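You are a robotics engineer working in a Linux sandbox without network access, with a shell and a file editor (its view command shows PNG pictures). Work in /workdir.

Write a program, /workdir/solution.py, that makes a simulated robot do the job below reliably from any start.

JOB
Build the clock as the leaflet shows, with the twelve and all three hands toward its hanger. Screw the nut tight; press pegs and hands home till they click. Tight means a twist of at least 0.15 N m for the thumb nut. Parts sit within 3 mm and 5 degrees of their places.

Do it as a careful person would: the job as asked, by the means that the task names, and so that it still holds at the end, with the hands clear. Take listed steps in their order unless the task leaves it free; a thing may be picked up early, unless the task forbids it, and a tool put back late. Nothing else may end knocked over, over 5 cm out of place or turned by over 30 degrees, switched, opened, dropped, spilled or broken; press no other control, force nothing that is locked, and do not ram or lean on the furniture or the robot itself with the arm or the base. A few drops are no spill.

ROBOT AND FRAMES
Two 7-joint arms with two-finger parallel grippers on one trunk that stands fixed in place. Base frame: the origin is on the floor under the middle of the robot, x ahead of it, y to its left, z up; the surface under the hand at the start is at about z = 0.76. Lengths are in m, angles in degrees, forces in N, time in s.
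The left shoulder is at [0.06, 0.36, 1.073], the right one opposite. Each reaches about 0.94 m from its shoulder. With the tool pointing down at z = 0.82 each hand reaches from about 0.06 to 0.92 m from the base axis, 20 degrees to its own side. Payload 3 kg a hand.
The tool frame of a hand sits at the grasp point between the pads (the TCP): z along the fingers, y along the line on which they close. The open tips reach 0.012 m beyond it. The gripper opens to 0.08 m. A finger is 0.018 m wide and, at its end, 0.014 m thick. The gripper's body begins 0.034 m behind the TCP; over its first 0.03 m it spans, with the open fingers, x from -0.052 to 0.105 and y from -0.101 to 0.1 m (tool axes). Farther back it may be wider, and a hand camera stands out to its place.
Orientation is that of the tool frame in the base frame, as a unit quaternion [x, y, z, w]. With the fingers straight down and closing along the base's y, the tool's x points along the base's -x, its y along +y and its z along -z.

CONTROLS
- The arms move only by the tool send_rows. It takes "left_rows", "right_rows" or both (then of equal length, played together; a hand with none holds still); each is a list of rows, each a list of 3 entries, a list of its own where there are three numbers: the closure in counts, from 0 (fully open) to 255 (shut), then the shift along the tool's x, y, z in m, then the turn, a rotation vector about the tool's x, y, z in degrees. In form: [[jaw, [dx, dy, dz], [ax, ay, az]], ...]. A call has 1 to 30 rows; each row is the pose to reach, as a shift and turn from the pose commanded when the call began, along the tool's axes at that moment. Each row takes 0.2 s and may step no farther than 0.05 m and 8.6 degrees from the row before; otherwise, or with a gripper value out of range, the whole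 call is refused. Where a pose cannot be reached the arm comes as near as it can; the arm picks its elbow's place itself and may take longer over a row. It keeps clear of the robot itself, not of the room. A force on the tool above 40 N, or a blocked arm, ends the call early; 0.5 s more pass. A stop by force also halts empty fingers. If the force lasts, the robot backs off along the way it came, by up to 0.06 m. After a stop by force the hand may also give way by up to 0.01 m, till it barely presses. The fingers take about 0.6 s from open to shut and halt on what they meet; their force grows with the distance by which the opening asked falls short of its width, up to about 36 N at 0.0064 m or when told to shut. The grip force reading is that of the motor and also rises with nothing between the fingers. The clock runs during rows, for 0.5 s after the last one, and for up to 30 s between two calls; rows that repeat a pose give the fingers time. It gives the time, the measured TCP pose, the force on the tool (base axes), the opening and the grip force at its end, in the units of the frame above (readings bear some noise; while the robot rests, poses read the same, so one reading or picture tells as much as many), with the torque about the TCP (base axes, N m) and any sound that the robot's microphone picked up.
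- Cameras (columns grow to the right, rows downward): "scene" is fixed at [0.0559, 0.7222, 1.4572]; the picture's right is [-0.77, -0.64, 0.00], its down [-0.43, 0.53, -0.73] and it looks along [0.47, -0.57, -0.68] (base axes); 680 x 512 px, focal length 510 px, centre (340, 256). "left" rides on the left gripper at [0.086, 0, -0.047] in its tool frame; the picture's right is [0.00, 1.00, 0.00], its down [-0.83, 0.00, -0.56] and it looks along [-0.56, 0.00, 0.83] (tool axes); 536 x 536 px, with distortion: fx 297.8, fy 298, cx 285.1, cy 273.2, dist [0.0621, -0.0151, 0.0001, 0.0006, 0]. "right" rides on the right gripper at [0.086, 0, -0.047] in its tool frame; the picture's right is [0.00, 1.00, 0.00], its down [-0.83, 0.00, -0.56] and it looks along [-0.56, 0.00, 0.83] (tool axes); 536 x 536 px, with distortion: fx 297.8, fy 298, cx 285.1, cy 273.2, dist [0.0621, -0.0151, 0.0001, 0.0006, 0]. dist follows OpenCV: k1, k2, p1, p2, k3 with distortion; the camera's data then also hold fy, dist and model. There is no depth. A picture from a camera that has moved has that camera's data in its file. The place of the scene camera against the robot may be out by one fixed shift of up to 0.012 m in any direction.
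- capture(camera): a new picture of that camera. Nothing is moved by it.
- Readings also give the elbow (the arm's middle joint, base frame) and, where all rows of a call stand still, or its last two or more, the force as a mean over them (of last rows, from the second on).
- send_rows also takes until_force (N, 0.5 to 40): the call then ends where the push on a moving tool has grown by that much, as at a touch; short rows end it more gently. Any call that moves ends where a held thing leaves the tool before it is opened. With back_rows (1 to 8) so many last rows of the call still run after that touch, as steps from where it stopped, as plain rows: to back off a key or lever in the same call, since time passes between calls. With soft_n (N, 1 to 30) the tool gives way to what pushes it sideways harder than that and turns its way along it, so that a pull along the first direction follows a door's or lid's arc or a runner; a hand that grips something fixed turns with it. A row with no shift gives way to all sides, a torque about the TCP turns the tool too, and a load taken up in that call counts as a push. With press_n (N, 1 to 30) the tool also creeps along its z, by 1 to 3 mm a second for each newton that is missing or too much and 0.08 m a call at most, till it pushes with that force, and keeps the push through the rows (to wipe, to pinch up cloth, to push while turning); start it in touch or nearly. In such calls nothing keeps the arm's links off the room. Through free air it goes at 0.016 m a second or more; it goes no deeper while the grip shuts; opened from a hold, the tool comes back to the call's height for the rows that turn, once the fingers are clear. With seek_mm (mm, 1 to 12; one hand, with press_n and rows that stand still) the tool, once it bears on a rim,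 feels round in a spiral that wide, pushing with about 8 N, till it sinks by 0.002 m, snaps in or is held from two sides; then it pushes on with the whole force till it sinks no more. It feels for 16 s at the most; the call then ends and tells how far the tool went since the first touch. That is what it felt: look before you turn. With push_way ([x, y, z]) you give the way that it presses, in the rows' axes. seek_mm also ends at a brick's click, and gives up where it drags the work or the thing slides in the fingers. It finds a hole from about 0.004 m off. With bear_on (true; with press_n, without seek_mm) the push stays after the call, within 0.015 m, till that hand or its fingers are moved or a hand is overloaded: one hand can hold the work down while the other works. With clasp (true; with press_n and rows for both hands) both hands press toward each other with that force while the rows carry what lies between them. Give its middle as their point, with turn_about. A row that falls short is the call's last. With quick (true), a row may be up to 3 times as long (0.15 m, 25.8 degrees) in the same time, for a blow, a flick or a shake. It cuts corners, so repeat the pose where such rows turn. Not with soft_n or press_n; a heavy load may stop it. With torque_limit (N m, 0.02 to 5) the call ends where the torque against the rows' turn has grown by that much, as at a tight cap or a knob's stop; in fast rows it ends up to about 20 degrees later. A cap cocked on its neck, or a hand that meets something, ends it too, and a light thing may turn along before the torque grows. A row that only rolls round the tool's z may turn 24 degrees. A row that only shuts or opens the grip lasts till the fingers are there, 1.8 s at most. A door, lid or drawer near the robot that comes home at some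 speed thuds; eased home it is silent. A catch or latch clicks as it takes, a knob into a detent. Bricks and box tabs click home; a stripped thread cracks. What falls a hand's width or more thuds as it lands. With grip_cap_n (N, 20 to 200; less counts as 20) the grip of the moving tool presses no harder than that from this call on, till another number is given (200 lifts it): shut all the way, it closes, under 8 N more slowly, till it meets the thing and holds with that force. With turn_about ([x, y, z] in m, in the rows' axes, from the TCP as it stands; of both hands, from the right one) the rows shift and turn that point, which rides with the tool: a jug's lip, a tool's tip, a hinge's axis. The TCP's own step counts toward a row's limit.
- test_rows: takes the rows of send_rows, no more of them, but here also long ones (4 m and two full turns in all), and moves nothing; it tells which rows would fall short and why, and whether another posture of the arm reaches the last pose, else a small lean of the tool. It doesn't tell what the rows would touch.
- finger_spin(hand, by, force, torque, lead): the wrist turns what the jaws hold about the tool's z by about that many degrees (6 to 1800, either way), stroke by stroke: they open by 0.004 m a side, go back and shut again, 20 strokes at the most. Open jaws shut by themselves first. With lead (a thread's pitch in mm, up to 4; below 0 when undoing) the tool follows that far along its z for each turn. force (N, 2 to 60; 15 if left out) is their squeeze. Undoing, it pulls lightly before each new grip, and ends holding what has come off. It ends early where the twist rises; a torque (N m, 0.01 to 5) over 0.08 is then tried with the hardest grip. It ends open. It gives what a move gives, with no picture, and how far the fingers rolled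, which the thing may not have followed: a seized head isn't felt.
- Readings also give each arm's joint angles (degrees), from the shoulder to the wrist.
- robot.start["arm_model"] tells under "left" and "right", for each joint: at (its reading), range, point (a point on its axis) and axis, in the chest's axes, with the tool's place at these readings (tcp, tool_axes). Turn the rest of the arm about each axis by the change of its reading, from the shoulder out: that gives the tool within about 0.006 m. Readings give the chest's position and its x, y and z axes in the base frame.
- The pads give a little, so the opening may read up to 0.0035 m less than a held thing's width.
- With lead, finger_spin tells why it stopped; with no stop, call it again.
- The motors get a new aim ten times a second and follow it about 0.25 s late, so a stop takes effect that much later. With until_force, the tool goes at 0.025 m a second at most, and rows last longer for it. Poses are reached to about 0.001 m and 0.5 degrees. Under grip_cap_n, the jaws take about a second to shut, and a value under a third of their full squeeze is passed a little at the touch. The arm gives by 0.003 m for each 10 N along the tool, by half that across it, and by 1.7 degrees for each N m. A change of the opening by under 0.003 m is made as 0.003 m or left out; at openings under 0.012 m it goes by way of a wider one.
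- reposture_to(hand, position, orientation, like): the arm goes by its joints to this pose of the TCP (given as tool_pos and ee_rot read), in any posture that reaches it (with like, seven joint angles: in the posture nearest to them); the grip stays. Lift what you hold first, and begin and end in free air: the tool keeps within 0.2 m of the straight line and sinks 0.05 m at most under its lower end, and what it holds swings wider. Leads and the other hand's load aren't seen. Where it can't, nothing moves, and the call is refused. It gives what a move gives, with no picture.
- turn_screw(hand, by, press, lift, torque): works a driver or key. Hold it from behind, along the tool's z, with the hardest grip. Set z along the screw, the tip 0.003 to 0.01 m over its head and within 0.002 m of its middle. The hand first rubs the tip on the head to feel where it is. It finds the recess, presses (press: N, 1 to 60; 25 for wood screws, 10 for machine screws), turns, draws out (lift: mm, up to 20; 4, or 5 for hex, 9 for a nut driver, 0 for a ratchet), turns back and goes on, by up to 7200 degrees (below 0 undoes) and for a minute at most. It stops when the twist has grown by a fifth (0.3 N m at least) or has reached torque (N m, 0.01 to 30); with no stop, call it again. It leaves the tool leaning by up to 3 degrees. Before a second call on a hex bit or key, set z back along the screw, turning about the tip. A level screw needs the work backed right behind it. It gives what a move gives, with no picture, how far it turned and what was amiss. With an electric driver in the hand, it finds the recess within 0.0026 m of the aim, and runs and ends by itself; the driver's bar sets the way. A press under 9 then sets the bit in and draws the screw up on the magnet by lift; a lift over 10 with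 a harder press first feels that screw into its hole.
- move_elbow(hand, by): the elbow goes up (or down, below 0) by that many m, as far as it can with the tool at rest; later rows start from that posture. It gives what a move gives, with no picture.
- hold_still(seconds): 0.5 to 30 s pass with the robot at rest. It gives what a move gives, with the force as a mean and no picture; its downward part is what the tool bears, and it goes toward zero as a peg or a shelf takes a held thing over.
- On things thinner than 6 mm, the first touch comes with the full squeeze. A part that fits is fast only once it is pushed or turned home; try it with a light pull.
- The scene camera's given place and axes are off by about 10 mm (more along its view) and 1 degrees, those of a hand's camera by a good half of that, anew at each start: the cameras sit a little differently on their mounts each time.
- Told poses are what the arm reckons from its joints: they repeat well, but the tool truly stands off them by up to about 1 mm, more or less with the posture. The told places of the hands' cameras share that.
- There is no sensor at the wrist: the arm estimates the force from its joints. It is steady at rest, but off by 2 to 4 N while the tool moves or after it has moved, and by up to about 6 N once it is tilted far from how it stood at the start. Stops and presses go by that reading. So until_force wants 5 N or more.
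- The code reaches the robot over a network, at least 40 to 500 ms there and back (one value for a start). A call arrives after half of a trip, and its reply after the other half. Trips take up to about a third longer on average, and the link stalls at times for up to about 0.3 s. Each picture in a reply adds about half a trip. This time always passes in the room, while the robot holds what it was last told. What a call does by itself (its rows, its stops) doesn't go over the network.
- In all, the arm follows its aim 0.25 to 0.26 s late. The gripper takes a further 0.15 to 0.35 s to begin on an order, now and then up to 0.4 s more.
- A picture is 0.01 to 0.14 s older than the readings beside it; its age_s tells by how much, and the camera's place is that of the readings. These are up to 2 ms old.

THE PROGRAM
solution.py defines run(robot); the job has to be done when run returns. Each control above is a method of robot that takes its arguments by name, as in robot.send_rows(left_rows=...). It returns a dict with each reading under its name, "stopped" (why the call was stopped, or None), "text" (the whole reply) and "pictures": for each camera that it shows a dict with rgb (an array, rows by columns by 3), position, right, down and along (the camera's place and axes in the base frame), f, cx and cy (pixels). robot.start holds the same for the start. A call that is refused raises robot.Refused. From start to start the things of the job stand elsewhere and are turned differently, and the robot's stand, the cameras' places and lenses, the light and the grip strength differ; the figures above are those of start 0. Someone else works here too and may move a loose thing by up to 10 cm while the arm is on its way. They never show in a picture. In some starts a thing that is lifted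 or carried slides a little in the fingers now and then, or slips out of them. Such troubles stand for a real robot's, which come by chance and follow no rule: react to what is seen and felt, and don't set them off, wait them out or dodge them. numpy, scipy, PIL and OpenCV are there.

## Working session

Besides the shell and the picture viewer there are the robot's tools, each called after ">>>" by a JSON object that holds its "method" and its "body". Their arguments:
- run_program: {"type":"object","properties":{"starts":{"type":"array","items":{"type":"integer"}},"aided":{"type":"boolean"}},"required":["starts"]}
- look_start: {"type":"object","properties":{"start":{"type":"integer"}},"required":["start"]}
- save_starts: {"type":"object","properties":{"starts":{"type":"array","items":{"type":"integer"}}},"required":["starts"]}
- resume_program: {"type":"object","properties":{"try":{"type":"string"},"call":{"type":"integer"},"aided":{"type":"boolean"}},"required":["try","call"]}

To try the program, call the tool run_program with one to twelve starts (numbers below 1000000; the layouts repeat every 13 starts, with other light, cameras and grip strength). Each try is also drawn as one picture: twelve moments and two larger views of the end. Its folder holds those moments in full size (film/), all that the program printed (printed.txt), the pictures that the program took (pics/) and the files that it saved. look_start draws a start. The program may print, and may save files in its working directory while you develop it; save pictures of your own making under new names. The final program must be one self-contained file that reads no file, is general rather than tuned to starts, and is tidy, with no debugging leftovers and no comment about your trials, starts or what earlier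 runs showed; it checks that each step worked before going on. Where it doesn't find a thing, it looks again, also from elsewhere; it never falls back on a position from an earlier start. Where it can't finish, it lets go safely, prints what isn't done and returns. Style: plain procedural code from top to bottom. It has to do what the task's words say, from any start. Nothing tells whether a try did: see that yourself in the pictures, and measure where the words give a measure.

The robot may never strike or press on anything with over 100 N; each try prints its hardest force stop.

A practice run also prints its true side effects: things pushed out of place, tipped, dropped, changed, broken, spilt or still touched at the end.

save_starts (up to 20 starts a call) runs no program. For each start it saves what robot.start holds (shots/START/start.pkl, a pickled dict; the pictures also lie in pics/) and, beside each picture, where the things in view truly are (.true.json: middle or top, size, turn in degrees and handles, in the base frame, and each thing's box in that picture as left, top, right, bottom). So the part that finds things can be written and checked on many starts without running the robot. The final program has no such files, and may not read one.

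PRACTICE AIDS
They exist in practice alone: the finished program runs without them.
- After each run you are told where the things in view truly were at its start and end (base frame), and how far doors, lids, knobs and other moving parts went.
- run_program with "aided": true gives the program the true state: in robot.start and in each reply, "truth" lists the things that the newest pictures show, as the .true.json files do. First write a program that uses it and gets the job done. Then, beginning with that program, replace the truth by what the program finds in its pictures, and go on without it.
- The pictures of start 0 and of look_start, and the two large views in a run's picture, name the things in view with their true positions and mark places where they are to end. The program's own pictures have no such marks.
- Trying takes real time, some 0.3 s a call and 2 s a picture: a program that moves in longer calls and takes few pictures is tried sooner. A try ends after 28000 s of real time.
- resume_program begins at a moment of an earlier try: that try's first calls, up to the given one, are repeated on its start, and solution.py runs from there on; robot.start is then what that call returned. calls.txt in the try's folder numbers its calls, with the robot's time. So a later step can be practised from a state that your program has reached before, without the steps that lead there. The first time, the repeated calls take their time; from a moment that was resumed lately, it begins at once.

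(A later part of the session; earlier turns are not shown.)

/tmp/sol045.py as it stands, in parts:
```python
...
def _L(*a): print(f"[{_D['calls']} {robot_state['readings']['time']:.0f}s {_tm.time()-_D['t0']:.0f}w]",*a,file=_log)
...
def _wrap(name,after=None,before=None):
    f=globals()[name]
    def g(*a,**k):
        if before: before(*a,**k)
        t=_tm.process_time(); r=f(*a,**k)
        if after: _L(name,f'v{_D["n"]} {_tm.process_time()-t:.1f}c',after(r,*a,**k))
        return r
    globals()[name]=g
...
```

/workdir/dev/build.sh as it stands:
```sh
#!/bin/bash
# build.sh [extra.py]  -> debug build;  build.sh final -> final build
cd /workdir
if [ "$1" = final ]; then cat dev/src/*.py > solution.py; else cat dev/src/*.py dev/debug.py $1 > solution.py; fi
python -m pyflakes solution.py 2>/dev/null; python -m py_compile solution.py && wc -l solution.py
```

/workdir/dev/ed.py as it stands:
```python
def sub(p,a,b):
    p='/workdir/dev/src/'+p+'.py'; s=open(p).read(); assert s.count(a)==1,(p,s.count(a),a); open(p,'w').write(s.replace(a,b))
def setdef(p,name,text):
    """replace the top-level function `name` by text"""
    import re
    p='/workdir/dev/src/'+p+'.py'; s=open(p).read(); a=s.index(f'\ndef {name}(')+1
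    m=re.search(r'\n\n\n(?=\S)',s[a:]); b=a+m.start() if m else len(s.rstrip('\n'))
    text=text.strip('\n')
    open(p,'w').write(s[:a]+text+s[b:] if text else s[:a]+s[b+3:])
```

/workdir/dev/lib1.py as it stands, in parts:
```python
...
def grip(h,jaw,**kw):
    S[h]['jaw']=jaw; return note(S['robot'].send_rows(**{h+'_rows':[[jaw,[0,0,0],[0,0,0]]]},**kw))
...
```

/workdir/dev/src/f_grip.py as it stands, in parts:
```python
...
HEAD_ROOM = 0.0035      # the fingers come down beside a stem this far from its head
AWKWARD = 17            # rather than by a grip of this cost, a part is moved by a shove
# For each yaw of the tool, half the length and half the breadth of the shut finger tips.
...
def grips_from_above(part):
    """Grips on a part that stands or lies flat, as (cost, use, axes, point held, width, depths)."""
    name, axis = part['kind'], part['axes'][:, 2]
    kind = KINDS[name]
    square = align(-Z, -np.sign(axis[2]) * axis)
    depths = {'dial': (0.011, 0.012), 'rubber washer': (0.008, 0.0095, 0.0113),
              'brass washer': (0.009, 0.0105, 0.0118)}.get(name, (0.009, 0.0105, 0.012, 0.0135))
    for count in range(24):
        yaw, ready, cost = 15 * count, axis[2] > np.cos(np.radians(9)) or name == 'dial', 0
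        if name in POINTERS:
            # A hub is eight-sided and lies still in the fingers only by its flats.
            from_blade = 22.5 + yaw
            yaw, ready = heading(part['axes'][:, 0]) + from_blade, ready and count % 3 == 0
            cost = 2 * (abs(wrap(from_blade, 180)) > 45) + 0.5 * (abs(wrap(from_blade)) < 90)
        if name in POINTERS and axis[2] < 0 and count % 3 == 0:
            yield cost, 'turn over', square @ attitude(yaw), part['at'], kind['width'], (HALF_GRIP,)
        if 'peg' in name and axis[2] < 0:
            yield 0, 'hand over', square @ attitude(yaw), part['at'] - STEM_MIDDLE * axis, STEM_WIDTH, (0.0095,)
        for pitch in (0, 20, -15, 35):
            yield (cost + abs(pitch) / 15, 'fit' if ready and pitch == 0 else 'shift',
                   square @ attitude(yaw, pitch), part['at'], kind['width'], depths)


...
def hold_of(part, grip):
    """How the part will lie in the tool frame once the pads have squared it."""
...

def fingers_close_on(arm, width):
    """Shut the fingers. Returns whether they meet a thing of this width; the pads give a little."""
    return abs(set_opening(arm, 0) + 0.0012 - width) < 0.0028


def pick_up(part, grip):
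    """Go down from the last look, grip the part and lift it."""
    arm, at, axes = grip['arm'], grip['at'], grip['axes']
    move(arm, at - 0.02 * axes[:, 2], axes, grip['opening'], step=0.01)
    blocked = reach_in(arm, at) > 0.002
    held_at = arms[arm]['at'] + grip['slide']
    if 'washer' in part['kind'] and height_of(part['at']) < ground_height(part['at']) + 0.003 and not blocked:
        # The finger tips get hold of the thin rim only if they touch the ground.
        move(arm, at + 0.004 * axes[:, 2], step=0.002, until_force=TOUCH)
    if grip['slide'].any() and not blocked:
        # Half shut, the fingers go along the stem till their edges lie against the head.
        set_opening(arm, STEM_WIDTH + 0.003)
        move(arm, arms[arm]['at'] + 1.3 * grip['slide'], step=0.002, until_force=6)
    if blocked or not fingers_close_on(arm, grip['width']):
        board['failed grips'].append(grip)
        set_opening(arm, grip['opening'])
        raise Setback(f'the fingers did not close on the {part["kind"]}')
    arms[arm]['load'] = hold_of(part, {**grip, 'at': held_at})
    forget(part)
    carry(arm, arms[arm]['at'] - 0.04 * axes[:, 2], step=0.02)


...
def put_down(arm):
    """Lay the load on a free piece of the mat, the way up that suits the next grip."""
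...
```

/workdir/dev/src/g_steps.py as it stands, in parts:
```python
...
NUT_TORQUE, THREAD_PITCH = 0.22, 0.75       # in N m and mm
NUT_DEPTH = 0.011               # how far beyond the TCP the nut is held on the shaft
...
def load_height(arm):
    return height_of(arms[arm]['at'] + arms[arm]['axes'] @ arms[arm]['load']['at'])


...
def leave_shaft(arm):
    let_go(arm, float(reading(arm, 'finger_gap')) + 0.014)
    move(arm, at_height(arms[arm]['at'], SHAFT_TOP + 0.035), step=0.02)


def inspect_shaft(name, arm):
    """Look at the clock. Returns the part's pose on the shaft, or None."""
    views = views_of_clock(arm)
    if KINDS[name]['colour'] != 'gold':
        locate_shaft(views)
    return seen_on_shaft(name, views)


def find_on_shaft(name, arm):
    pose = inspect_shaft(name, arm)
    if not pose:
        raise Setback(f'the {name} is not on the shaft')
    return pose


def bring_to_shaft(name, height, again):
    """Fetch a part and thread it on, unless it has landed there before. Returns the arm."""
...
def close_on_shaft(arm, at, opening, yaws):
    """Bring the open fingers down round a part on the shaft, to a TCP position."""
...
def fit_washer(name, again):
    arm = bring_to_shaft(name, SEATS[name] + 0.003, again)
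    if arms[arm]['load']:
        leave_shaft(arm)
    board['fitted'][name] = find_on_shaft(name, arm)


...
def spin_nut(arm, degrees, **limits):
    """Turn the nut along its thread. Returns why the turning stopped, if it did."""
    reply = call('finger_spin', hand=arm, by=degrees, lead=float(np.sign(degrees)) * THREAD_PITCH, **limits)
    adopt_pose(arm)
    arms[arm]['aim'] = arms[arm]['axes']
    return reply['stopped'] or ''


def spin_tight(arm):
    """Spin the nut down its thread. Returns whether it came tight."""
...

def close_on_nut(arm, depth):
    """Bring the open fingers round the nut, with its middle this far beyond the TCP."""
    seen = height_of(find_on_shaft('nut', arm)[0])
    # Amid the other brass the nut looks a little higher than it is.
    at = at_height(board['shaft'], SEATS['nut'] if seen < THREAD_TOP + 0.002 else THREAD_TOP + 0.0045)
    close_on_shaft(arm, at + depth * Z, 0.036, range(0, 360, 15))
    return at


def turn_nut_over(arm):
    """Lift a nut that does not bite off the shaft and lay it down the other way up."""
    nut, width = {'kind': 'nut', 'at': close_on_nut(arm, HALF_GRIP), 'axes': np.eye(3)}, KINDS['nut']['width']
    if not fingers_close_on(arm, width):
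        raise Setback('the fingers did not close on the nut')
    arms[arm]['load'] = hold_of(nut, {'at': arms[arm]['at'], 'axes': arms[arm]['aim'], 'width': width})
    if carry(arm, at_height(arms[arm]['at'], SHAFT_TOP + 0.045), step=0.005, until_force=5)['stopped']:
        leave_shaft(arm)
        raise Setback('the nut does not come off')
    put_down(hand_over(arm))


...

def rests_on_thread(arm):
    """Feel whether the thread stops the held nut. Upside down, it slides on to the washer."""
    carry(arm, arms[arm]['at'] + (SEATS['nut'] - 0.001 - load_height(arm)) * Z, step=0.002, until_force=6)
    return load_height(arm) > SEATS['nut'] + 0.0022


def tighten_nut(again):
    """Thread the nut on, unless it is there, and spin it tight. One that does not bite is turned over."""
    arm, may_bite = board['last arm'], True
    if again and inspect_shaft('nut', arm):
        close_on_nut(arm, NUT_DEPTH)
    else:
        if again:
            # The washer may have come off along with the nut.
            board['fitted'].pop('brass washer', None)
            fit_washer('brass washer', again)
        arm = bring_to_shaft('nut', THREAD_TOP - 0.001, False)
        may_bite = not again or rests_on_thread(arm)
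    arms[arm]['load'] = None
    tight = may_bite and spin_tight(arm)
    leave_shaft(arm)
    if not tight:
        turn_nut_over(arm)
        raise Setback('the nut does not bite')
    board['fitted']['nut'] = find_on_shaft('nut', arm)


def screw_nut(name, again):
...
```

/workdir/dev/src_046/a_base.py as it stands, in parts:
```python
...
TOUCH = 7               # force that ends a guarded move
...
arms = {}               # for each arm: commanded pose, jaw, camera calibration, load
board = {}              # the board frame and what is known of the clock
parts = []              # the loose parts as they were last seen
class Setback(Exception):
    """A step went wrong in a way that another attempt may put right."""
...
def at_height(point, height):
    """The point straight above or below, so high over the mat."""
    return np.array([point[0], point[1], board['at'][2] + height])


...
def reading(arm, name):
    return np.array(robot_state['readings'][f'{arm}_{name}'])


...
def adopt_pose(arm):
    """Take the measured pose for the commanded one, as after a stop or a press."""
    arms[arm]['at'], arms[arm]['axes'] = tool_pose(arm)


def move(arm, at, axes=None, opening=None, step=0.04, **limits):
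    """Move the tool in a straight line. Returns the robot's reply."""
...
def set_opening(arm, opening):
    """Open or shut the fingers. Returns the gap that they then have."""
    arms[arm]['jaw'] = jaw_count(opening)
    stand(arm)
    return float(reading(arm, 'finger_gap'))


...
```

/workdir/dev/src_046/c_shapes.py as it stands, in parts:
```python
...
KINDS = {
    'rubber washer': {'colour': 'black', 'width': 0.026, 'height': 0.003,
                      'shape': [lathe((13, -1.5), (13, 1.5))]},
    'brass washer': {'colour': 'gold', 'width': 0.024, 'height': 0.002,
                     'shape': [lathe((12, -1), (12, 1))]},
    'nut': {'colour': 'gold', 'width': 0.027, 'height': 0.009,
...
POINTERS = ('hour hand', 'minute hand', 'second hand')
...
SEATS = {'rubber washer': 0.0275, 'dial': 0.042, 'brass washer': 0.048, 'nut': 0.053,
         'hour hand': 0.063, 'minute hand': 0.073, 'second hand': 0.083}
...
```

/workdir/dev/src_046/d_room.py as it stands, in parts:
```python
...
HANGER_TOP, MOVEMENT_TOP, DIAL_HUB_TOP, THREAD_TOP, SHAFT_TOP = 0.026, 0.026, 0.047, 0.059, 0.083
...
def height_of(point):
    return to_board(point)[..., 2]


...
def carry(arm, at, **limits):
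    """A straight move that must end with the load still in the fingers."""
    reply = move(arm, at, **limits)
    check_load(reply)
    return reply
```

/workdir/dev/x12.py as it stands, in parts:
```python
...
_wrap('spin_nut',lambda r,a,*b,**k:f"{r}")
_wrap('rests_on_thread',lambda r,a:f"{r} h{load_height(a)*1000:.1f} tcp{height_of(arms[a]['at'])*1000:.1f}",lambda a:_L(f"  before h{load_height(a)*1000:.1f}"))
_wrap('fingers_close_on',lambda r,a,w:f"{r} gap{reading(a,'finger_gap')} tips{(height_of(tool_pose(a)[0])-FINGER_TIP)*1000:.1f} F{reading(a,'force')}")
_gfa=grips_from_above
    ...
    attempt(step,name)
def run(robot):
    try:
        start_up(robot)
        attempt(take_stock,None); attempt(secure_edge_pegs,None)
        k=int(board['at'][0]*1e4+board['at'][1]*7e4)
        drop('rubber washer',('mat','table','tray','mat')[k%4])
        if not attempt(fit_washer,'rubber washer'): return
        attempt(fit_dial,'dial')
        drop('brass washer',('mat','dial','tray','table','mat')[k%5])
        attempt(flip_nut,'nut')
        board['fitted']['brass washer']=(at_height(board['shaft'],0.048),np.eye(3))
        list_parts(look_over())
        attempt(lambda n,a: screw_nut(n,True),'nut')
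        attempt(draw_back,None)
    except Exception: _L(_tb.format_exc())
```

View /tmp/o.png

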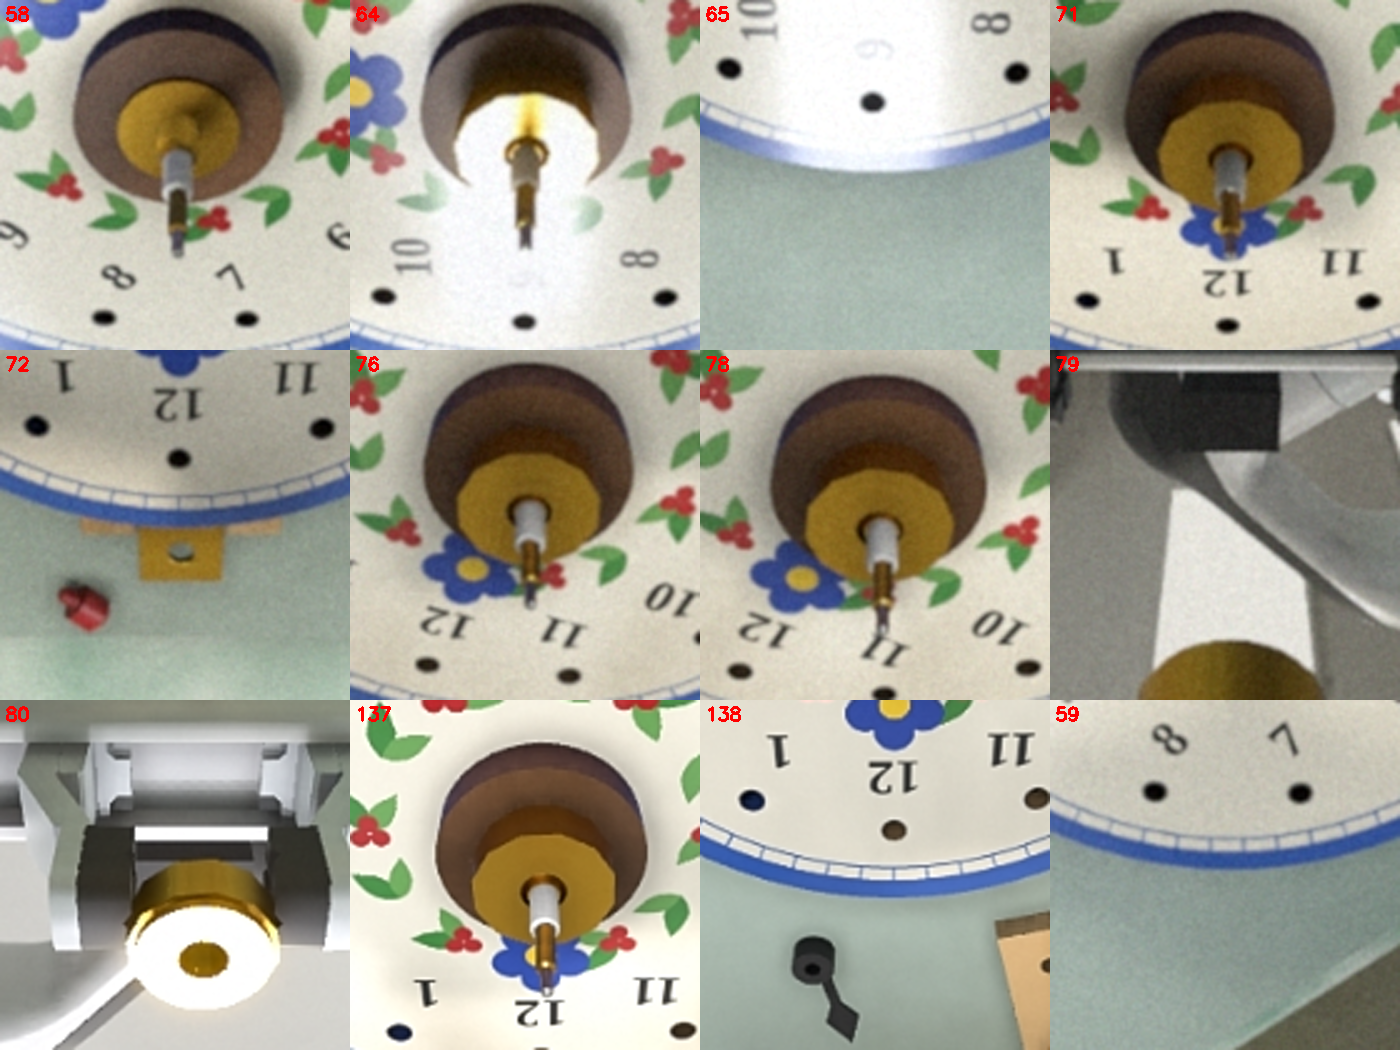

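```bash
cd /workdir/dev; python - <<'E'
from ed import *
setdef('f_grip','fingers_close_on','''def fingers_close_on(arm, width, squash=0):
    """Shut the fingers. Returns whether they meet a thing of this width; the pads give a little."""
    return -PAD_GIVE - squash < set_opening(arm, 0) - width < 0.0016
''')
sub('f_grip','''    if blocked or not fingers_close_on(arm, grip['width']):''','''    if blocked or not fingers_close_on(arm, grip['width'], RUBBER_GIVE * (part['kind'] == 'rubber washer')):''')
sub('f_grip','''    arms[arm]['load'] = hold_of(part, {**grip, 'at': held_at})
''','''    width = min(grip['width'], float(reading(arm, 'finger_gap')) + PAD_GIVE)
    arms[arm]['load'] = hold_of(part, {**grip, 'at': held_at, 'width': width})
''')
sub('f_grip','''AWKWARD = 17 ''','''PAD_GIVE, RUBBER_GIVE = 0.004, 0.007
AWKWARD = 17 ''')
sub('f_grip','''    name, axis = part['kind'], part['axes'][:, 2]
    kind = KINDS[name]
''','''    name, axis = part['kind'], part['axes'][:, 2] * (-1 if part.get('upside down') else 1)
    kind = KINDS[name]
''')
sub('f_grip','''        if name in POINTERS and axis[2] < 0 and count % 3 == 0:''','''        if axis[2] < 0 and (name == 'nut' or name in POINTERS and count % 3 == 0):''')
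setdef('g_steps','turn_nut_over','''def take_nut_off(arm):
    """Lift a nut that does not bite off the shaft and lay it down, to be turned over."""
    if not arms[arm]['load']:
        width = KINDS['nut']['width']
        if not fingers_close_on(arm, width):
            raise Setback('the fingers did not close on the nut')
        nut = {'kind': 'nut', 'at': at_height(board['shaft'], SEATS['nut']), 'axes': np.eye(3)}
        arms[arm]['load'] = hold_of(nut, {'at': arms[arm]['at'], 'axes': arms[arm]['aim'], 'width': width})
    if carry(arm, at_height(arms[arm]['at'], SHAFT_TOP + 0.045), step=0.005, until_force=6)['stopped']:
        leave_shaft(arm)
        raise Setback('the nut does not come off')
    put_down(arm)
    # Both faces look alike, so the pictures cannot tell this.
    parts[-1].update({'upside down': True, 'looks': 1})
''')
setdef('g_steps','close_on_nut','''def close_on_nut(arm):
    """Bring the open fingers round the nut on the shaft."""
    seen = height_of(find_on_shaft('nut', arm)[0])
    # Amid the other brass the nut looks a little higher than it is.
    height = SEATS['nut'] if seen < THREAD_TOP + 0.002 else THREAD_TOP + 0.0045
    close_on_shaft(arm, at_height(board['shaft'], height + NUT_DEPTH), 0.036, range(0, 360, 15))
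''')
setdef('g_steps','rests_on_thread','''def rests_on_thread(arm):
    """Feel whether the thread stops the held nut, as it does only if that is the right way up."""
    carry(arm, arms[arm]['at'] + (SEATS['nut'] + 0.0015 - load_height(arm)) * Z, step=0.002, until_force=6)
    return load_height(arm) > SEATS['nut'] + 0.003
''')
setdef('g_steps','tighten_nut','''def tighten_nut(again):
    """Thread the nut on, unless it is there, and spin it tight."""
    arm = board['last arm']
    if again and inspect_shaft('nut', arm):
        close_on_nut(arm)
    else:
        if again:
            # The washer may have come off along with the nut.
            board['fitted'].pop('brass washer', None)
            fit_washer('brass washer', again)
        arm = bring_to_shaft('nut', THREAD_TOP - 0.001, False)
        if not rests_on_thread(arm):
            take_nut_off(arm)
            raise Setback('the nut is upside down')
        arms[arm]['load'] = None
    if not spin_tight(arm):
        take_nut_off(arm)
        raise Setback('the nut did not come tight')
    leave_shaft(arm)
    board['fitted']['nut'] = find_on_shaft('nut', arm)
''')
sub('g_steps','''        close_on_nut(arm, NUT_DEPTH)
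        del''','''        close_on_nut(arm)
        del''')
E
sed -n '/^def grips_from_above/,/^def grips_from_the_side/p' src/f_grip.py; grep -n "close_on_nut\|turn_nut_over" src/*.py; grep -h "see_load.* nut " ../runs/045*/log.txt | cut -c1-170
```

```text
def grips_from_above(part):
    """Grips on a part that stands or lies flat, as (cost, use, axes, point held, width, depths)."""
    name, axis = part['kind'], part['axes'][:, 2] * (-1 if part.get('upside down') else 1)
    kind = KINDS[name]
    square = align(-Z, -np.sign(axis[2]) * axis)
    depths = {'dial': (0.011, 0.012), 'rubber washer': (0.008, 0.0095, 0.0113),
              'brass washer': (0.009, 0.0105, 0.0118)}.get(name, (0.009, 0.0105, 0.012, 0.0135))
    for count in range(24):
        yaw, ready, cost = 15 * count, axis[2] > np.cos(np.radians(9)) or name == 'dial', 0
        if name in POINTERS:
            # A hub is eight-sided and lies still in the fingers only by its flats.
            from_blade = 22.5 + yaw
            yaw, ready = heading(part['axes'][:, 0]) + from_blade, ready and count % 3 == 0
            cost = 2 * (abs(wrap(from_blade, 180)) > 45) + 0.5 * (abs(wrap(from_blade)) < 90)
        if axis[2] < 0 and (name == 'nut' or name in POINTERS and count % 3 == 0):
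            yield cost, 'turn over', square @ attitude(yaw), part['at'], kind['width'], (HALF_GRIP,)
        if 'peg' in name and axis[2] < 0:
            yield 0, 'hand over', square @ attitude(yaw), part['at'] - STEM_MIDDLE * axis, STEM_WIDTH, (0.0095,)
        for pitch in (0, 20, -15, 35):
            yield (cost + abs(pitch) / 15, 'fit' if ready and pitch == 0 else 'shift',
                   square @ attitude(yaw, pitch), part['at'], kind['width'], depths)


def grips_from_the_side(part):
src/g_steps.py:248:def close_on_nut(arm):
src/g_steps.py:295:        close_on_nut(arm)
src/g_steps.py:318:        close_on_nut(arm)
[128 214s 338w] see_load v40 0.0c right hold[-0.1, -0.2, 7.8] ax[-0.01  0.   -1.  ] nut b[-60.5, 225.3, 109.8] up1.00 hd-110.3
[151 245s 383w] see_load v49 0.0c right hold[-0.2, -0.0, 7.5] ax[ 0.01  0.   -1.  ] nut b[-60.1, 225.0, 109.4] up1.00 hd87.0
[136 232s 366w] see_load v43 0.0c right hold[-0.4, -0.1, 7.2] ax[-0.02  0.   -1.  ] nut b[-61.0, 224.9, 110.2] up1.00 hd-92.0
[147 224s 348w] see_load v42 0.0c right hold[-0.4, 0.2, 7.6] ax[-0.01  0.   -1.  ] nut b[-60.1, 226.1, 109.9] up1.00 hd-81.7
[145 219s 368w] see_load v42 0.0c right hold[-0.4, 0.2, 7.7] ax[-0.01 -0.   -1.  ] nut b[-60.9, 225.4, 109.4] up1.00 hd-84.7
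[146 241s 360w] see_load v42 0.0c right hold[-0.4, 0.1, 8.3] ax[-0.01 -0.   -1.  ] nut b[-60.5, 225.7, 109.8] up1.00 hd-105.5
[146 226s 355w] see_load v42 0.0c right hold[-0.5, 0.1, 7.7] ax[-0.01  0.   -1.  ] nut b[-60.2, 225.1, 109.2] up1.00 hd-92.7
[134 182s 300w] see_load v40 0.0c right hold[-0.5, 0.3, 7.1] ax[-0.01  0.   -1.  ] nut b[-61.2, 224.7, 109.7] up1.00 hd-110.7
[159 266s 409w] see_load v45 0.0c right hold[-0.2, 0.0, 8.4] ax[ 0. -0. -1.] nut b[-59.2, 225.1, 108.2] up1.00 hd97.1
[152 227s 368w] see_load v46 0.0c right hold[-0.3, -0.2, 7.2] ax[-0.01 -0.   -1.  ] nut b[-60.4, 225.2, 110.8] up1.00 hd-86.5
[142 234s 358w] see_load v42 0.0c right hold[-0.5, -0.1, 7.7] ax[-0.04  0.   -1.  ] nut b[-60.6, 225.9, 109.5] up1.00 hd-93.7
[224 352s 572w] see_load v67 0.0c right hold[-0.4, 0.1, 8.1] ax[-0.01  0.   -1.  ] nut b[-60.9, 225.2, 109.1] up1.00 hd-90.5
```

```bash
cd /workdir/dev; python - <<'E'
from ed import *
setdef('g_steps','rests_on_thread','''def rests_on_thread(arm):
    """Feel whether the thread stops the held nut, as it does only if that is the right way up."""
    carry(arm, arms[arm]['at'] + (SEATS['nut'] + 0.0015 - load_height(arm)) * Z, step=0.002, until_force=6)
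    adopt_pose(arm)
    return load_height(arm) > SEATS['nut'] + 0.003
''')
s=open('x12.py').read()
s=s.replace("_wrap('fingers_close_on',lambda r,a,w:","_wrap('fingers_close_on',lambda r,a,*w:")
s=s.replace("def run(robot):",'''_wrap('take_nut_off',lambda r,a:'')
def _tilt(): return [t.get('tilt') for t in _D['truth'] if 'nut' in t['name']]
def spin_tight(arm):
    _L('STUB spin',_tilt())
    if _tilt() and _tilt()[0]<90: return True
    spin_nut(arm,170,torque=NUT_TORQUE); move(arm, at_height(board['shaft'], SEATS['nut'] + 0.0105), step=0.003, until_force=TOUCH)
    return False
_rests=rests_on_thread
def rests_on_thread(arm): return _rests(arm) or _D['k']%3==0
def run(robot):''')
s=s.replace("k=int(","k=_D['k']=int(")
open('x13.py','w').write(s)
E
./build.sh dev/x13.py
```

```text
2595 solution.py
```

>>> {"method": "run_program", "body": {"starts": [215,201,203,204,206], "aided": true}}

```text
start 215: the program ran to its end; ended at 674 s after 409 calls; force stops 0; side effects: none; picture: runs/048_start215/film.png
truly, at the start (base frame, m): rubber washer middle [0.645, -0.27, 0.779], turned -90.0 degrees; clock dial middle [0.591, 0.441, 0.778], turned -7.0 degrees; brass washer middle [0.585, -0.27, 0.779], turned -90.0 degrees; thumb nut middle [0.506, -0.327, 0.77], turned 106.0 degrees; gold hour peg middle [0.428, -0.177, 0.776], turned 151.0 degrees; gold hour peg middle [0.722, -0.075, 0.776], turned 39.0 degrees; red hour peg middle [0.553, -0.126, 0.776], turned 104.0 degrees; gold hour peg middle [0.477, -0.145, 0.776], turned 177.0 degrees; gold hour peg middle [0.658, -0.335, 0.769], turned -77.0 degrees; red hour peg middle [0.734, -0.317, 0.776], turned 68.0 degrees; gold hour peg middle [0.63, -0.147, 0.781], turned -90.0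 degrees; gold hour peg middle [0.586, -0.103, 0.781], turned -90.0 degrees; red hour peg middle [0.769, 0.119, 0.767], turned 47.0 degrees; gold hour peg middle [0.566, -0.36, 0.767], turned 142.0 degrees; gold hour peg middle [0.437, -0.235, 0.776], turned 95.0 degrees; red hour peg middle [0.783, -0.132, 0.767], turned 172.0 degrees
truly, at the end (base frame, m): clock dial middle [0.568, 0.1, 0.807], turned -91.0 degrees; thumb nut middle [0.569, 0.1, 0.827], turned -30.0 degrees; gold hour peg middle [0.424, -0.175, 0.776], turned 152.0 degrees; gold hour peg middle [0.725, -0.072, 0.776], turned 45.0 degrees; red hour peg middle [0.552, -0.122, 0.776], turned 106.0 degrees; gold hour peg middle [0.473, -0.145, 0.776], turned -178.0 degrees; gold hour peg middle [0.658, -0.335, 0.769], turned -77.0 degrees; red hour peg middle [0.735, -0.313, 0.776], turned 71.0 degrees; gold hour peg middle [0.63, -0.147, 0.781], turned -90.0 degrees; gold hour peg middle [0.586, -0.103, 0.781], turned -90.0 degrees; red hour peg middle [0.769, 0.119, 0.767], turned 47.0 degrees; gold hour peg middle [0.566, -0.36, 0.767], turned 142.0 degrees; gold hour peg middle [0.441, -0.232, 0.776], turned 33.0 degrees; red hour peg middle [0.783, -0.132, 0.767], turned 172.0 degrees; hour hand middle [0.505, -0.061, 0.773], turned -180.0 degrees; minute hand middle [0.505, -0.181, 0.773], turned -180.0 degrees
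Setback: the fingers did not close on the nut.
Setback: the nut is not where it was.
Setback: the nut is not where it was.
Setback: the nut is not where it was.
Setback: the nut is not where it was.
Setback: the nut is not where it was.
Setback: the nut does not go down the shaft.

start 201: the program ran to its end; ended at 518 s after 314 calls; force stops 0; side effects: none; picture: runs/048_start201/film.png
truly, at the start (base frame, m): rubber washer middle [0.645, -0.27, 0.779], turned -90.0 degrees; clock dial middle [0.638, 0.389, 0.778], turned -101.0 degrees; brass washer middle [0.585, -0.27, 0.779], turned -90.0 degrees; thumb nut middle [0.674, -0.36, 0.764], turned 114.0 degrees; gold hour peg middle [0.542, -0.139, 0.776], turned 168.0 degrees; gold hour peg middle [0.78, -0.216, 0.767], turned -3.0 degrees; red hour peg middle [0.63, -0.103, 0.781], turned -90.0 degrees; gold hour peg middle [0.586, -0.147, 0.781], turned -90.0 degrees; gold hour peg middle [0.536, -0.215, 0.776], turned -175.0 degrees; red hour peg middle [0.488, -0.276, 0.776], turned 180.0 degrees; gold hour peg middle [0.63, -0.147, 0.781], turned -90.0 degrees; gold hour peg middle [0.467, -0.136, 0.776], turned -164.0 degrees; red hour peg middle [0.729, 0.124, 0.776], turned 167.0 degrees; gold hour peg middle [0.568, -0.37, 0.767], turned 20.0 degrees; gold hour peg middle [0.63, -0.059, 0.781], turned -90.0 degrees; red hour peg middle [0.771, -0.079, 0.767], turned 145.0 degrees
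truly, at the end (base frame, m): clock dial middle [0.57, 0.101, 0.807], turned -91.0 degrees; thumb nut middle [0.57, 0.1, 0.827], turned 162.0 degrees; gold hour peg middle [0.541, -0.135, 0.776], turned 101.0 degrees; gold hour peg middle [0.78, -0.216, 0.767], turned -3.0 degrees; red hour peg middle [0.63, -0.103, 0.781], turned -90.0 degrees; gold hour peg middle [0.586, -0.147, 0.781], turned -90.0 degrees; gold hour peg middle [0.535, -0.211, 0.776], turned 105.0 degrees; red hour peg middle [0.487, -0.272, 0.776], turned 100.0 degrees; gold hour peg middle [0.63, -0.147, 0.781], turned -90.0 degrees; gold hour peg middle [0.465, -0.133, 0.776], turned 116.0 degrees; red hour peg middle [0.729, 0.128, 0.776], turned 87.0 degrees; gold hour peg middle [0.568, -0.37, 0.767], turned 20.0 degrees; gold hour peg middle [0.63, -0.059, 0.781], turned -90.0 degrees; red hour peg middle [0.771, -0.079, 0.767], turned 145.0 degrees; hour hand middle [0.505, -0.061, 0.773], turned 180.0 degrees; minute hand middle [0.505, -0.181, 0.773], turned 180.0 degrees
Setback: the nut is upside down.

start 203: the program ran to its end; ended at 743 s after 384 calls; force stops 1, the hardest at 40 N; side effects: none; picture: runs/048_start203/film.png
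truly, at the start (base frame, m): rubber washer middle [0.645, -0.27, 0.779], turned -90.0 degrees; clock dial middle [0.625, 0.335, 0.778], turned 50.0 degrees; brass washer middle [0.585, -0.27, 0.779], turned -90.0 degrees; thumb nut middle [0.524, -0.305, 0.773], turned 90.0 degrees; gold hour peg middle [0.586, -0.059, 0.781], turned -90.0 degrees; gold hour peg middle [0.784, -0.115, 0.767], turned -178.0 degrees; red hour peg middle [0.432, -0.203, 0.776], turned 99.0 degrees; gold hour peg middle [0.425, -0.152, 0.776], turned 37.0 degrees; gold hour peg middle [0.725, -0.206, 0.776], turned 108.0 degrees; red hour peg middle [0.559, -0.357, 0.767], turned 100.0 degrees; gold hour peg middle [0.63, -0.147, 0.781], turned -90.0 degrees; gold hour peg middle [0.472, -0.16, 0.776], turned 132.0 degrees; red hour peg middle [0.684, -0.022, 0.776], turned -179.0 degrees; gold hour peg middle [0.599, -0.366, 0.767], turned -126.0 degrees; gold hour peg middle [0.402, -0.066, 0.767], turned -176.0 degrees; red hour peg middle [0.764, -0.062, 0.767], turned 21.0 degrees
truly, at the end (base frame, m): clock dial middle [0.57, 0.101, 0.807], turned -90.0 degrees; thumb nut middle [0.57, 0.1, 0.827], turned -15.0 degrees; gold hour peg middle [0.586, -0.059, 0.781], turned -90.0 degrees; gold hour peg middle [0.784, -0.115, 0.767], turned -178.0 degrees; red hour peg middle [0.428, -0.203, 0.776], turned 171.0 degrees; gold hour peg middle [0.423, -0.148, 0.776], turned 113.0 degrees; gold hour peg middle [0.721, -0.207, 0.776], turned -169.0 degrees; red hour peg middle [0.559, -0.357, 0.767], turned 100.0 degrees; gold hour peg middle [0.63, -0.147, 0.781], turned -90.0 degrees; gold hour peg middle [0.475, -0.157, 0.776], turned 43.0 degrees; red hour peg middle [0.683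, -0.019, 0.776], turned 105.0 degrees; gold hour peg middle [0.599, -0.366, 0.767], turned -126.0 degrees; gold hour peg middle [0.474, -0.003, 0.776], turned 154.0 degrees; red hour peg middle [0.764, -0.062, 0.767], turned 21.0 degrees; hour hand middle [0.505, -0.061, 0.773], turned -180.0 degrees; minute hand middle [0.405, 0.003, 0.766], turned 81.0 degrees
Setback: the nut is upside down.

start 204: the program ran to its end; ended at 757 s after 439 calls; force stops 0; side effects: none; picture: runs/048_start204/film.png
truly, at the start (base frame, m): rubber washer middle [0.645, -0.27, 0.779], turned -90.0 degrees; clock dial middle [0.625, 0.335, 0.778], turned 50.0 degrees; brass washer middle [0.585, -0.27, 0.779], turned -90.0 degrees; thumb nut middle [0.488, -0.294, 0.773], turned 88.0 degrees; gold hour peg middle [0.434, 0.151, 0.776], turned 90.0 degrees; gold hour peg middle [0.736, 0.105, 0.776], turned -67.0 degrees; red hour peg middle [0.548, -0.151, 0.776], turned -130.0 degrees; gold hour peg middle [0.586, -0.147, 0.781], turned -90.0 degrees; gold hour peg middle [0.714, -0.193, 0.776], turned -85.0 degrees; red hour peg middle [0.705, -0.281, 0.776], turned 18.0 degrees; gold hour peg middle [0.47, -0.15, 0.776], turned 168.0 degrees; gold hour peg middle [0.406, 0.078, 0.767], turned 75.0 degrees; red hour peg middle [0.769, -0.13, 0.767], turned -126.0 degrees; gold hour peg middle [0.569, -0.233, 0.776], turned -178.0 degrees; gold hour peg middle [0.657, -0.029, 0.776], turned -91.0 degrees; red hour peg middle [0.785, -0.063, 0.767], turned 105.0 degrees
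truly, at the end (base frame, m): clock dial middle [0.572, 0.1, 0.807], turned -90.0 degrees; gold hour peg middle [0.43, 0.152, 0.776], turned 166.0 degrees; gold hour peg middle [0.733, 0.104, 0.776], turned -150.0 degrees; red hour peg middle [0.544, -0.149, 0.776], turned 158.0 degrees; gold hour peg middle [0.586, -0.147, 0.781], turned -90.0 degrees; gold hour peg middle [0.711, -0.194, 0.776], turned -167.0 degrees; red hour peg middle [0.704, -0.277, 0.776], turned 101.0 degrees; gold hour peg middle [0.471, -0.146, 0.776], turned 82.0 degrees; gold hour peg middle [0.469, 0.001, 0.776], turned 135.0 degrees; red hour peg middle [0.769, -0.13, 0.767], turned -126.0 degrees; gold hour peg middle [0.569, -0.229, 0.776], turned 98.0 degrees; gold hour peg middle [0.653, -0.029, 0.776], turned -172.0 degrees; red hour peg middle [0.785, -0.063, 0.767], turned 105.0 degrees; hour hand middle [0.505, -0.061, 0.773], turned 180.0 degrees; minute hand middle [0.505, -0.181, 0.773], turned 180.0 degrees; second hand middle [0.427, 0.273, 0.774], turned 144.0 degrees
Setback: the nut did not come tight.
Setback: the nut is not where it was.
Setback: the dial turned with the nut.

start 206: the program ran to its end; ended at 552 s after 332 calls; force stops 0; side effects: none; picture: runs/048_start206/film.png
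truly, at the start (base frame, m): rubber washer middle [0.645, -0.27, 0.779], turned -90.0 degrees; clock dial middle [0.597, 0.353, 0.778], turned 98.0 degrees; brass washer middle [0.585, -0.27, 0.779], turned -90.0 degrees; thumb nut middle [0.646, -0.316, 0.773], turned -69.0 degrees; gold hour peg middle [0.405, 0.154, 0.767], turned 178.0 degrees; gold hour peg middle [0.794, -0.035, 0.767], turned -95.0 degrees; red hour peg middle [0.521, 0.216, 0.776], turned 49.0 degrees; gold hour peg middle [0.487, -0.145, 0.776], turned 45.0 degrees; gold hour peg middle [0.452, -0.256, 0.776], turned 101.0 degrees; red hour peg middle [0.731, -0.361, 0.767], turned -36.0 degrees; gold hour peg middle [0.546, -0.131, 0.776], turned 114.0 degrees; gold hour peg middle [0.586, -0.103, 0.781], turned -90.0 degrees; red hour peg middle [0.718, -0.078, 0.776], turned 85.0 degrees; gold hour peg middle [0.594, -0.318, 0.776], turned 113.0 degrees; gold hour peg middle [0.63, -0.059, 0.781], turned -90.0 degrees; red hour peg middle [0.736, -0.125, 0.776], turned 91.0 degrees
truly, at the end (base frame, m): clock dial middle [0.57, 0.099, 0.807], turned -90.0 degrees; thumb nut middle [0.57, 0.099, 0.827], turned 22.0 degrees; gold hour peg middle [0.472, 0.193, 0.776], turned 148.0 degrees; gold hour peg middle [0.794, -0.035, 0.767], turned -95.0 degrees; red hour peg middle [0.521, 0.216, 0.776], turned 49.0 degrees; gold hour peg middle [0.487, -0.145, 0.776], turned 45.0 degrees; gold hour peg middle [0.452, -0.256, 0.776], turned 101.0 degrees; red hour peg middle [0.731, -0.361, 0.767], turned -36.0 degrees; gold hour peg middle [0.546, -0.131, 0.776], turned 114.0 degrees; gold hour peg middle [0.586, -0.103, 0.781], turned -90.0 degrees; red hour peg middle [0.718, -0.078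, 0.776], turned 85.0 degrees; gold hour peg middle [0.594, -0.318, 0.776], turned 113.0 degrees; gold hour peg middle [0.63, -0.059, 0.781], turned -90.0 degrees; red hour peg middle [0.736, -0.125, 0.776], turned 91.0 degrees; hour hand middle [0.505, -0.061, 0.773], turned 180.0 degrees; minute hand middle [0.407, -0.098, 0.766], turned 94.0 degrees
Setback: the nut is upside down.
```

```bash
cd /workdir; for s in 215 201 203 204 206; do echo == $s; sed -n '/secure_edge/,$p' runs/048_start$s/log.txt | grep -E "pick_up|PRINT|rests|STUB|DROP|take_nut|hand_over|40 N|more than|above|==== (fit_w|<l)" | sed 's/^\[\([0-9]*\) [^]]*\]/\1/' | cut -c1-150; done
```

```text
== 215
57 pick_up v22 0.0c right fit gap 0.0243
57 DROP rubber washer tray
89 pick_up v31 0.0c right fit gap 0.0184
103 attempt v35 19.3c ==== fit_washer rubber washer True
112 pick_up v37 0.0c left fit gap 0.041
134 pick_up v42 0.0c right fit gap 0.0221
134 DROP brass washer mat
148 PRINT Setback: the fingers did not close on the nut. 
169 PRINT Setback: the nut is not where it was. 
188 PRINT Setback: the nut is not where it was. 
207 PRINT Setback: the nut is not where it was. 
226 PRINT Setback: the nut is not where it was. 
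256 pick_up v83 0.0c right fit gap 0.0219
279 PRINT Setback: the nut is not where it was. 
314 pick_up v102 0.0c right fit gap 0.0257
348 PRINT Setback: the nut does not go down the shaft. 
390 pick_up v117 0.0c left fit gap 0.0257
399 rests_on_thread v119 0.0c True h59.8 tcp71.5
399 STUB spin [0]
407 attempt v122 45.9c ==== <lambda> nut True
== 201
57 pick_up v22 0.0c right fit gap 0.0251
57 DROP rubber washer mat
72 pick_up v24 0.0c right fit gap 0.0198
85 attempt v28 7.1c ==== fit_washer rubber washer True
94 pick_up v30 0.0c left fit gap 0.0406
116 pick_up v35 0.0c right fit gap 0.023
116 DROP brass washer mat
131 pick_up v37 0.0c right turn over gap 0.0258
146 hand_over v39 0.6c right left
187 pick_up v50 0.0c left fit gap 0.0221
212 pick_up v57 0.0c left fit gap 0.0259
221 rests_on_thread v59 0.0c False h54.1 tcp62.5
228 take_nut_off v59 0.1c 
228 PRINT Setback: the nut is upside down. 
264 pick_up v72 0.0c left turn over gap 0.0256
278 hand_over v74 0.6c left right
295 pick_up v76 0.0c right fit gap 0.0258
304 rests_on_thread v78 0.0c True h58.9 tcp66.8
304 STUB spin [0]
312 attempt v81 39.1c ==== <lambda> nut True
== 203
71 pick_up v24 0.0c right fit gap 0.0246
71 DROP rubber washer tray
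112     send_rows right {'until_force': 7} [0.7023, -0.0773, 0.7824] F [-1.4, -0.3, 1.0] gap 0.0344 ['stopped in row 5 (right hand): the force on the 
115 pick_up v33 0.0c right fit gap 0.018
129 attempt v37 38.6c ==== fit_washer rubber washer True
138 pick_up v39 0.0c left fit gap 0.0411
161 pick_up v44 0.0c right fit gap 0.0219
161 DROP brass washer tray
188 pick_up v51 0.0c right turn over gap 0.0257
201 hand_over v53 0.5c right left
250 pick_up v67 0.0c right fit gap 0.0226
281 pick_up v74 0.0c left fit gap 0.026
290 rests_on_thread v76 0.0c False h54.5 tcp61.8
297 take_nut_off v76 0.1c 
297 PRINT Setback: the nut is upside down. 
334 pick_up v89 0.0c left turn over gap 0.0251
348 hand_over v91 0.6c left right
365 pick_up v93 0.0c right fit gap 0.0254
374 rests_on_thread v95 0.0c True h59.0 tcp66.7
374 STUB spin [0]
382 attempt v98 48.9c ==== <lambda> nut True
== 204
72 pick_up v24 0.0c right fit gap 0.0249
72 DROP rubber washer mat
87 pick_up v26 0.0c right fit gap 0.0188
101 attempt v30 4.9c ==== fit_washer rubber washer True
110 pick_up v32 0.0c left fit gap 0.0406
135 pick_up v37 0.0c right fit gap 0.0212
135 DROP brass washer table
168 pick_up v46 0.0c right turn over gap 0.0252
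181 hand_over v48 0.5c right left
220 pick_up v59 0.0c right fit gap 0.0226
244 pick_up v65 0.0c left fit gap 0.0255
253 rests_on_thread v67 0.0c False h54.8 tcp62.6
253 STUB spin [179]
264 take_nut_off v67 0.2c 
264 PRINT Setback: the nut did not come tight. 
301 pick_up v80 0.0c left turn over gap 0.0255
315 hand_over v82 0.7c left right
326 PRINT Setback: the nut is not where it was. 
363 pick_up v97 0.0c right fit gap 0.0261
373 rests_on_thread v99 0.0c True h58.8 tcp66.2
373 STUB spin [0]
404 PRINT Setback: the dial turned with the nut. 
429 STUB spin [0]
437 attempt v120 83.5c ==== <lambda> nut True
== 206
71 pick_up v24 0.0c right fit gap 0.0248
71 DROP rubber washer mat
86 pick_up v26 0.0c right fit gap 0.0192
100 attempt v30 8.1c ==== fit_washer rubber washer True
110 pick_up v32 0.0c left fit gap 0.0409
132 pick_up v37 0.0c right fit gap 0.0227
132 DROP brass washer mat
146 pick_up v39 0.0c right turn over gap 0.0255
161 hand_over v41 0.7c right left
201 pick_up v52 0.0c right fit gap 0.0227
225 pick_up v58 0.0c right fit gap 0.0259
238 rests_on_thread v60 0.0c False h54.5 tcp62.2
245 take_nut_off v60 0.2c 
245 PRINT Setback: the nut is upside down. 
281 pick_up v73 0.0c right turn over gap 0.0255
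296 hand_over v75 0.5c right left
313 pick_up v77 0.0c left fit gap 0.0259
322 rests_on_thread v79 0.0c True h58.8 tcp66.8
322 STUB spin [0]
330 attempt v82 46.2c ==== <lambda> nut True
```

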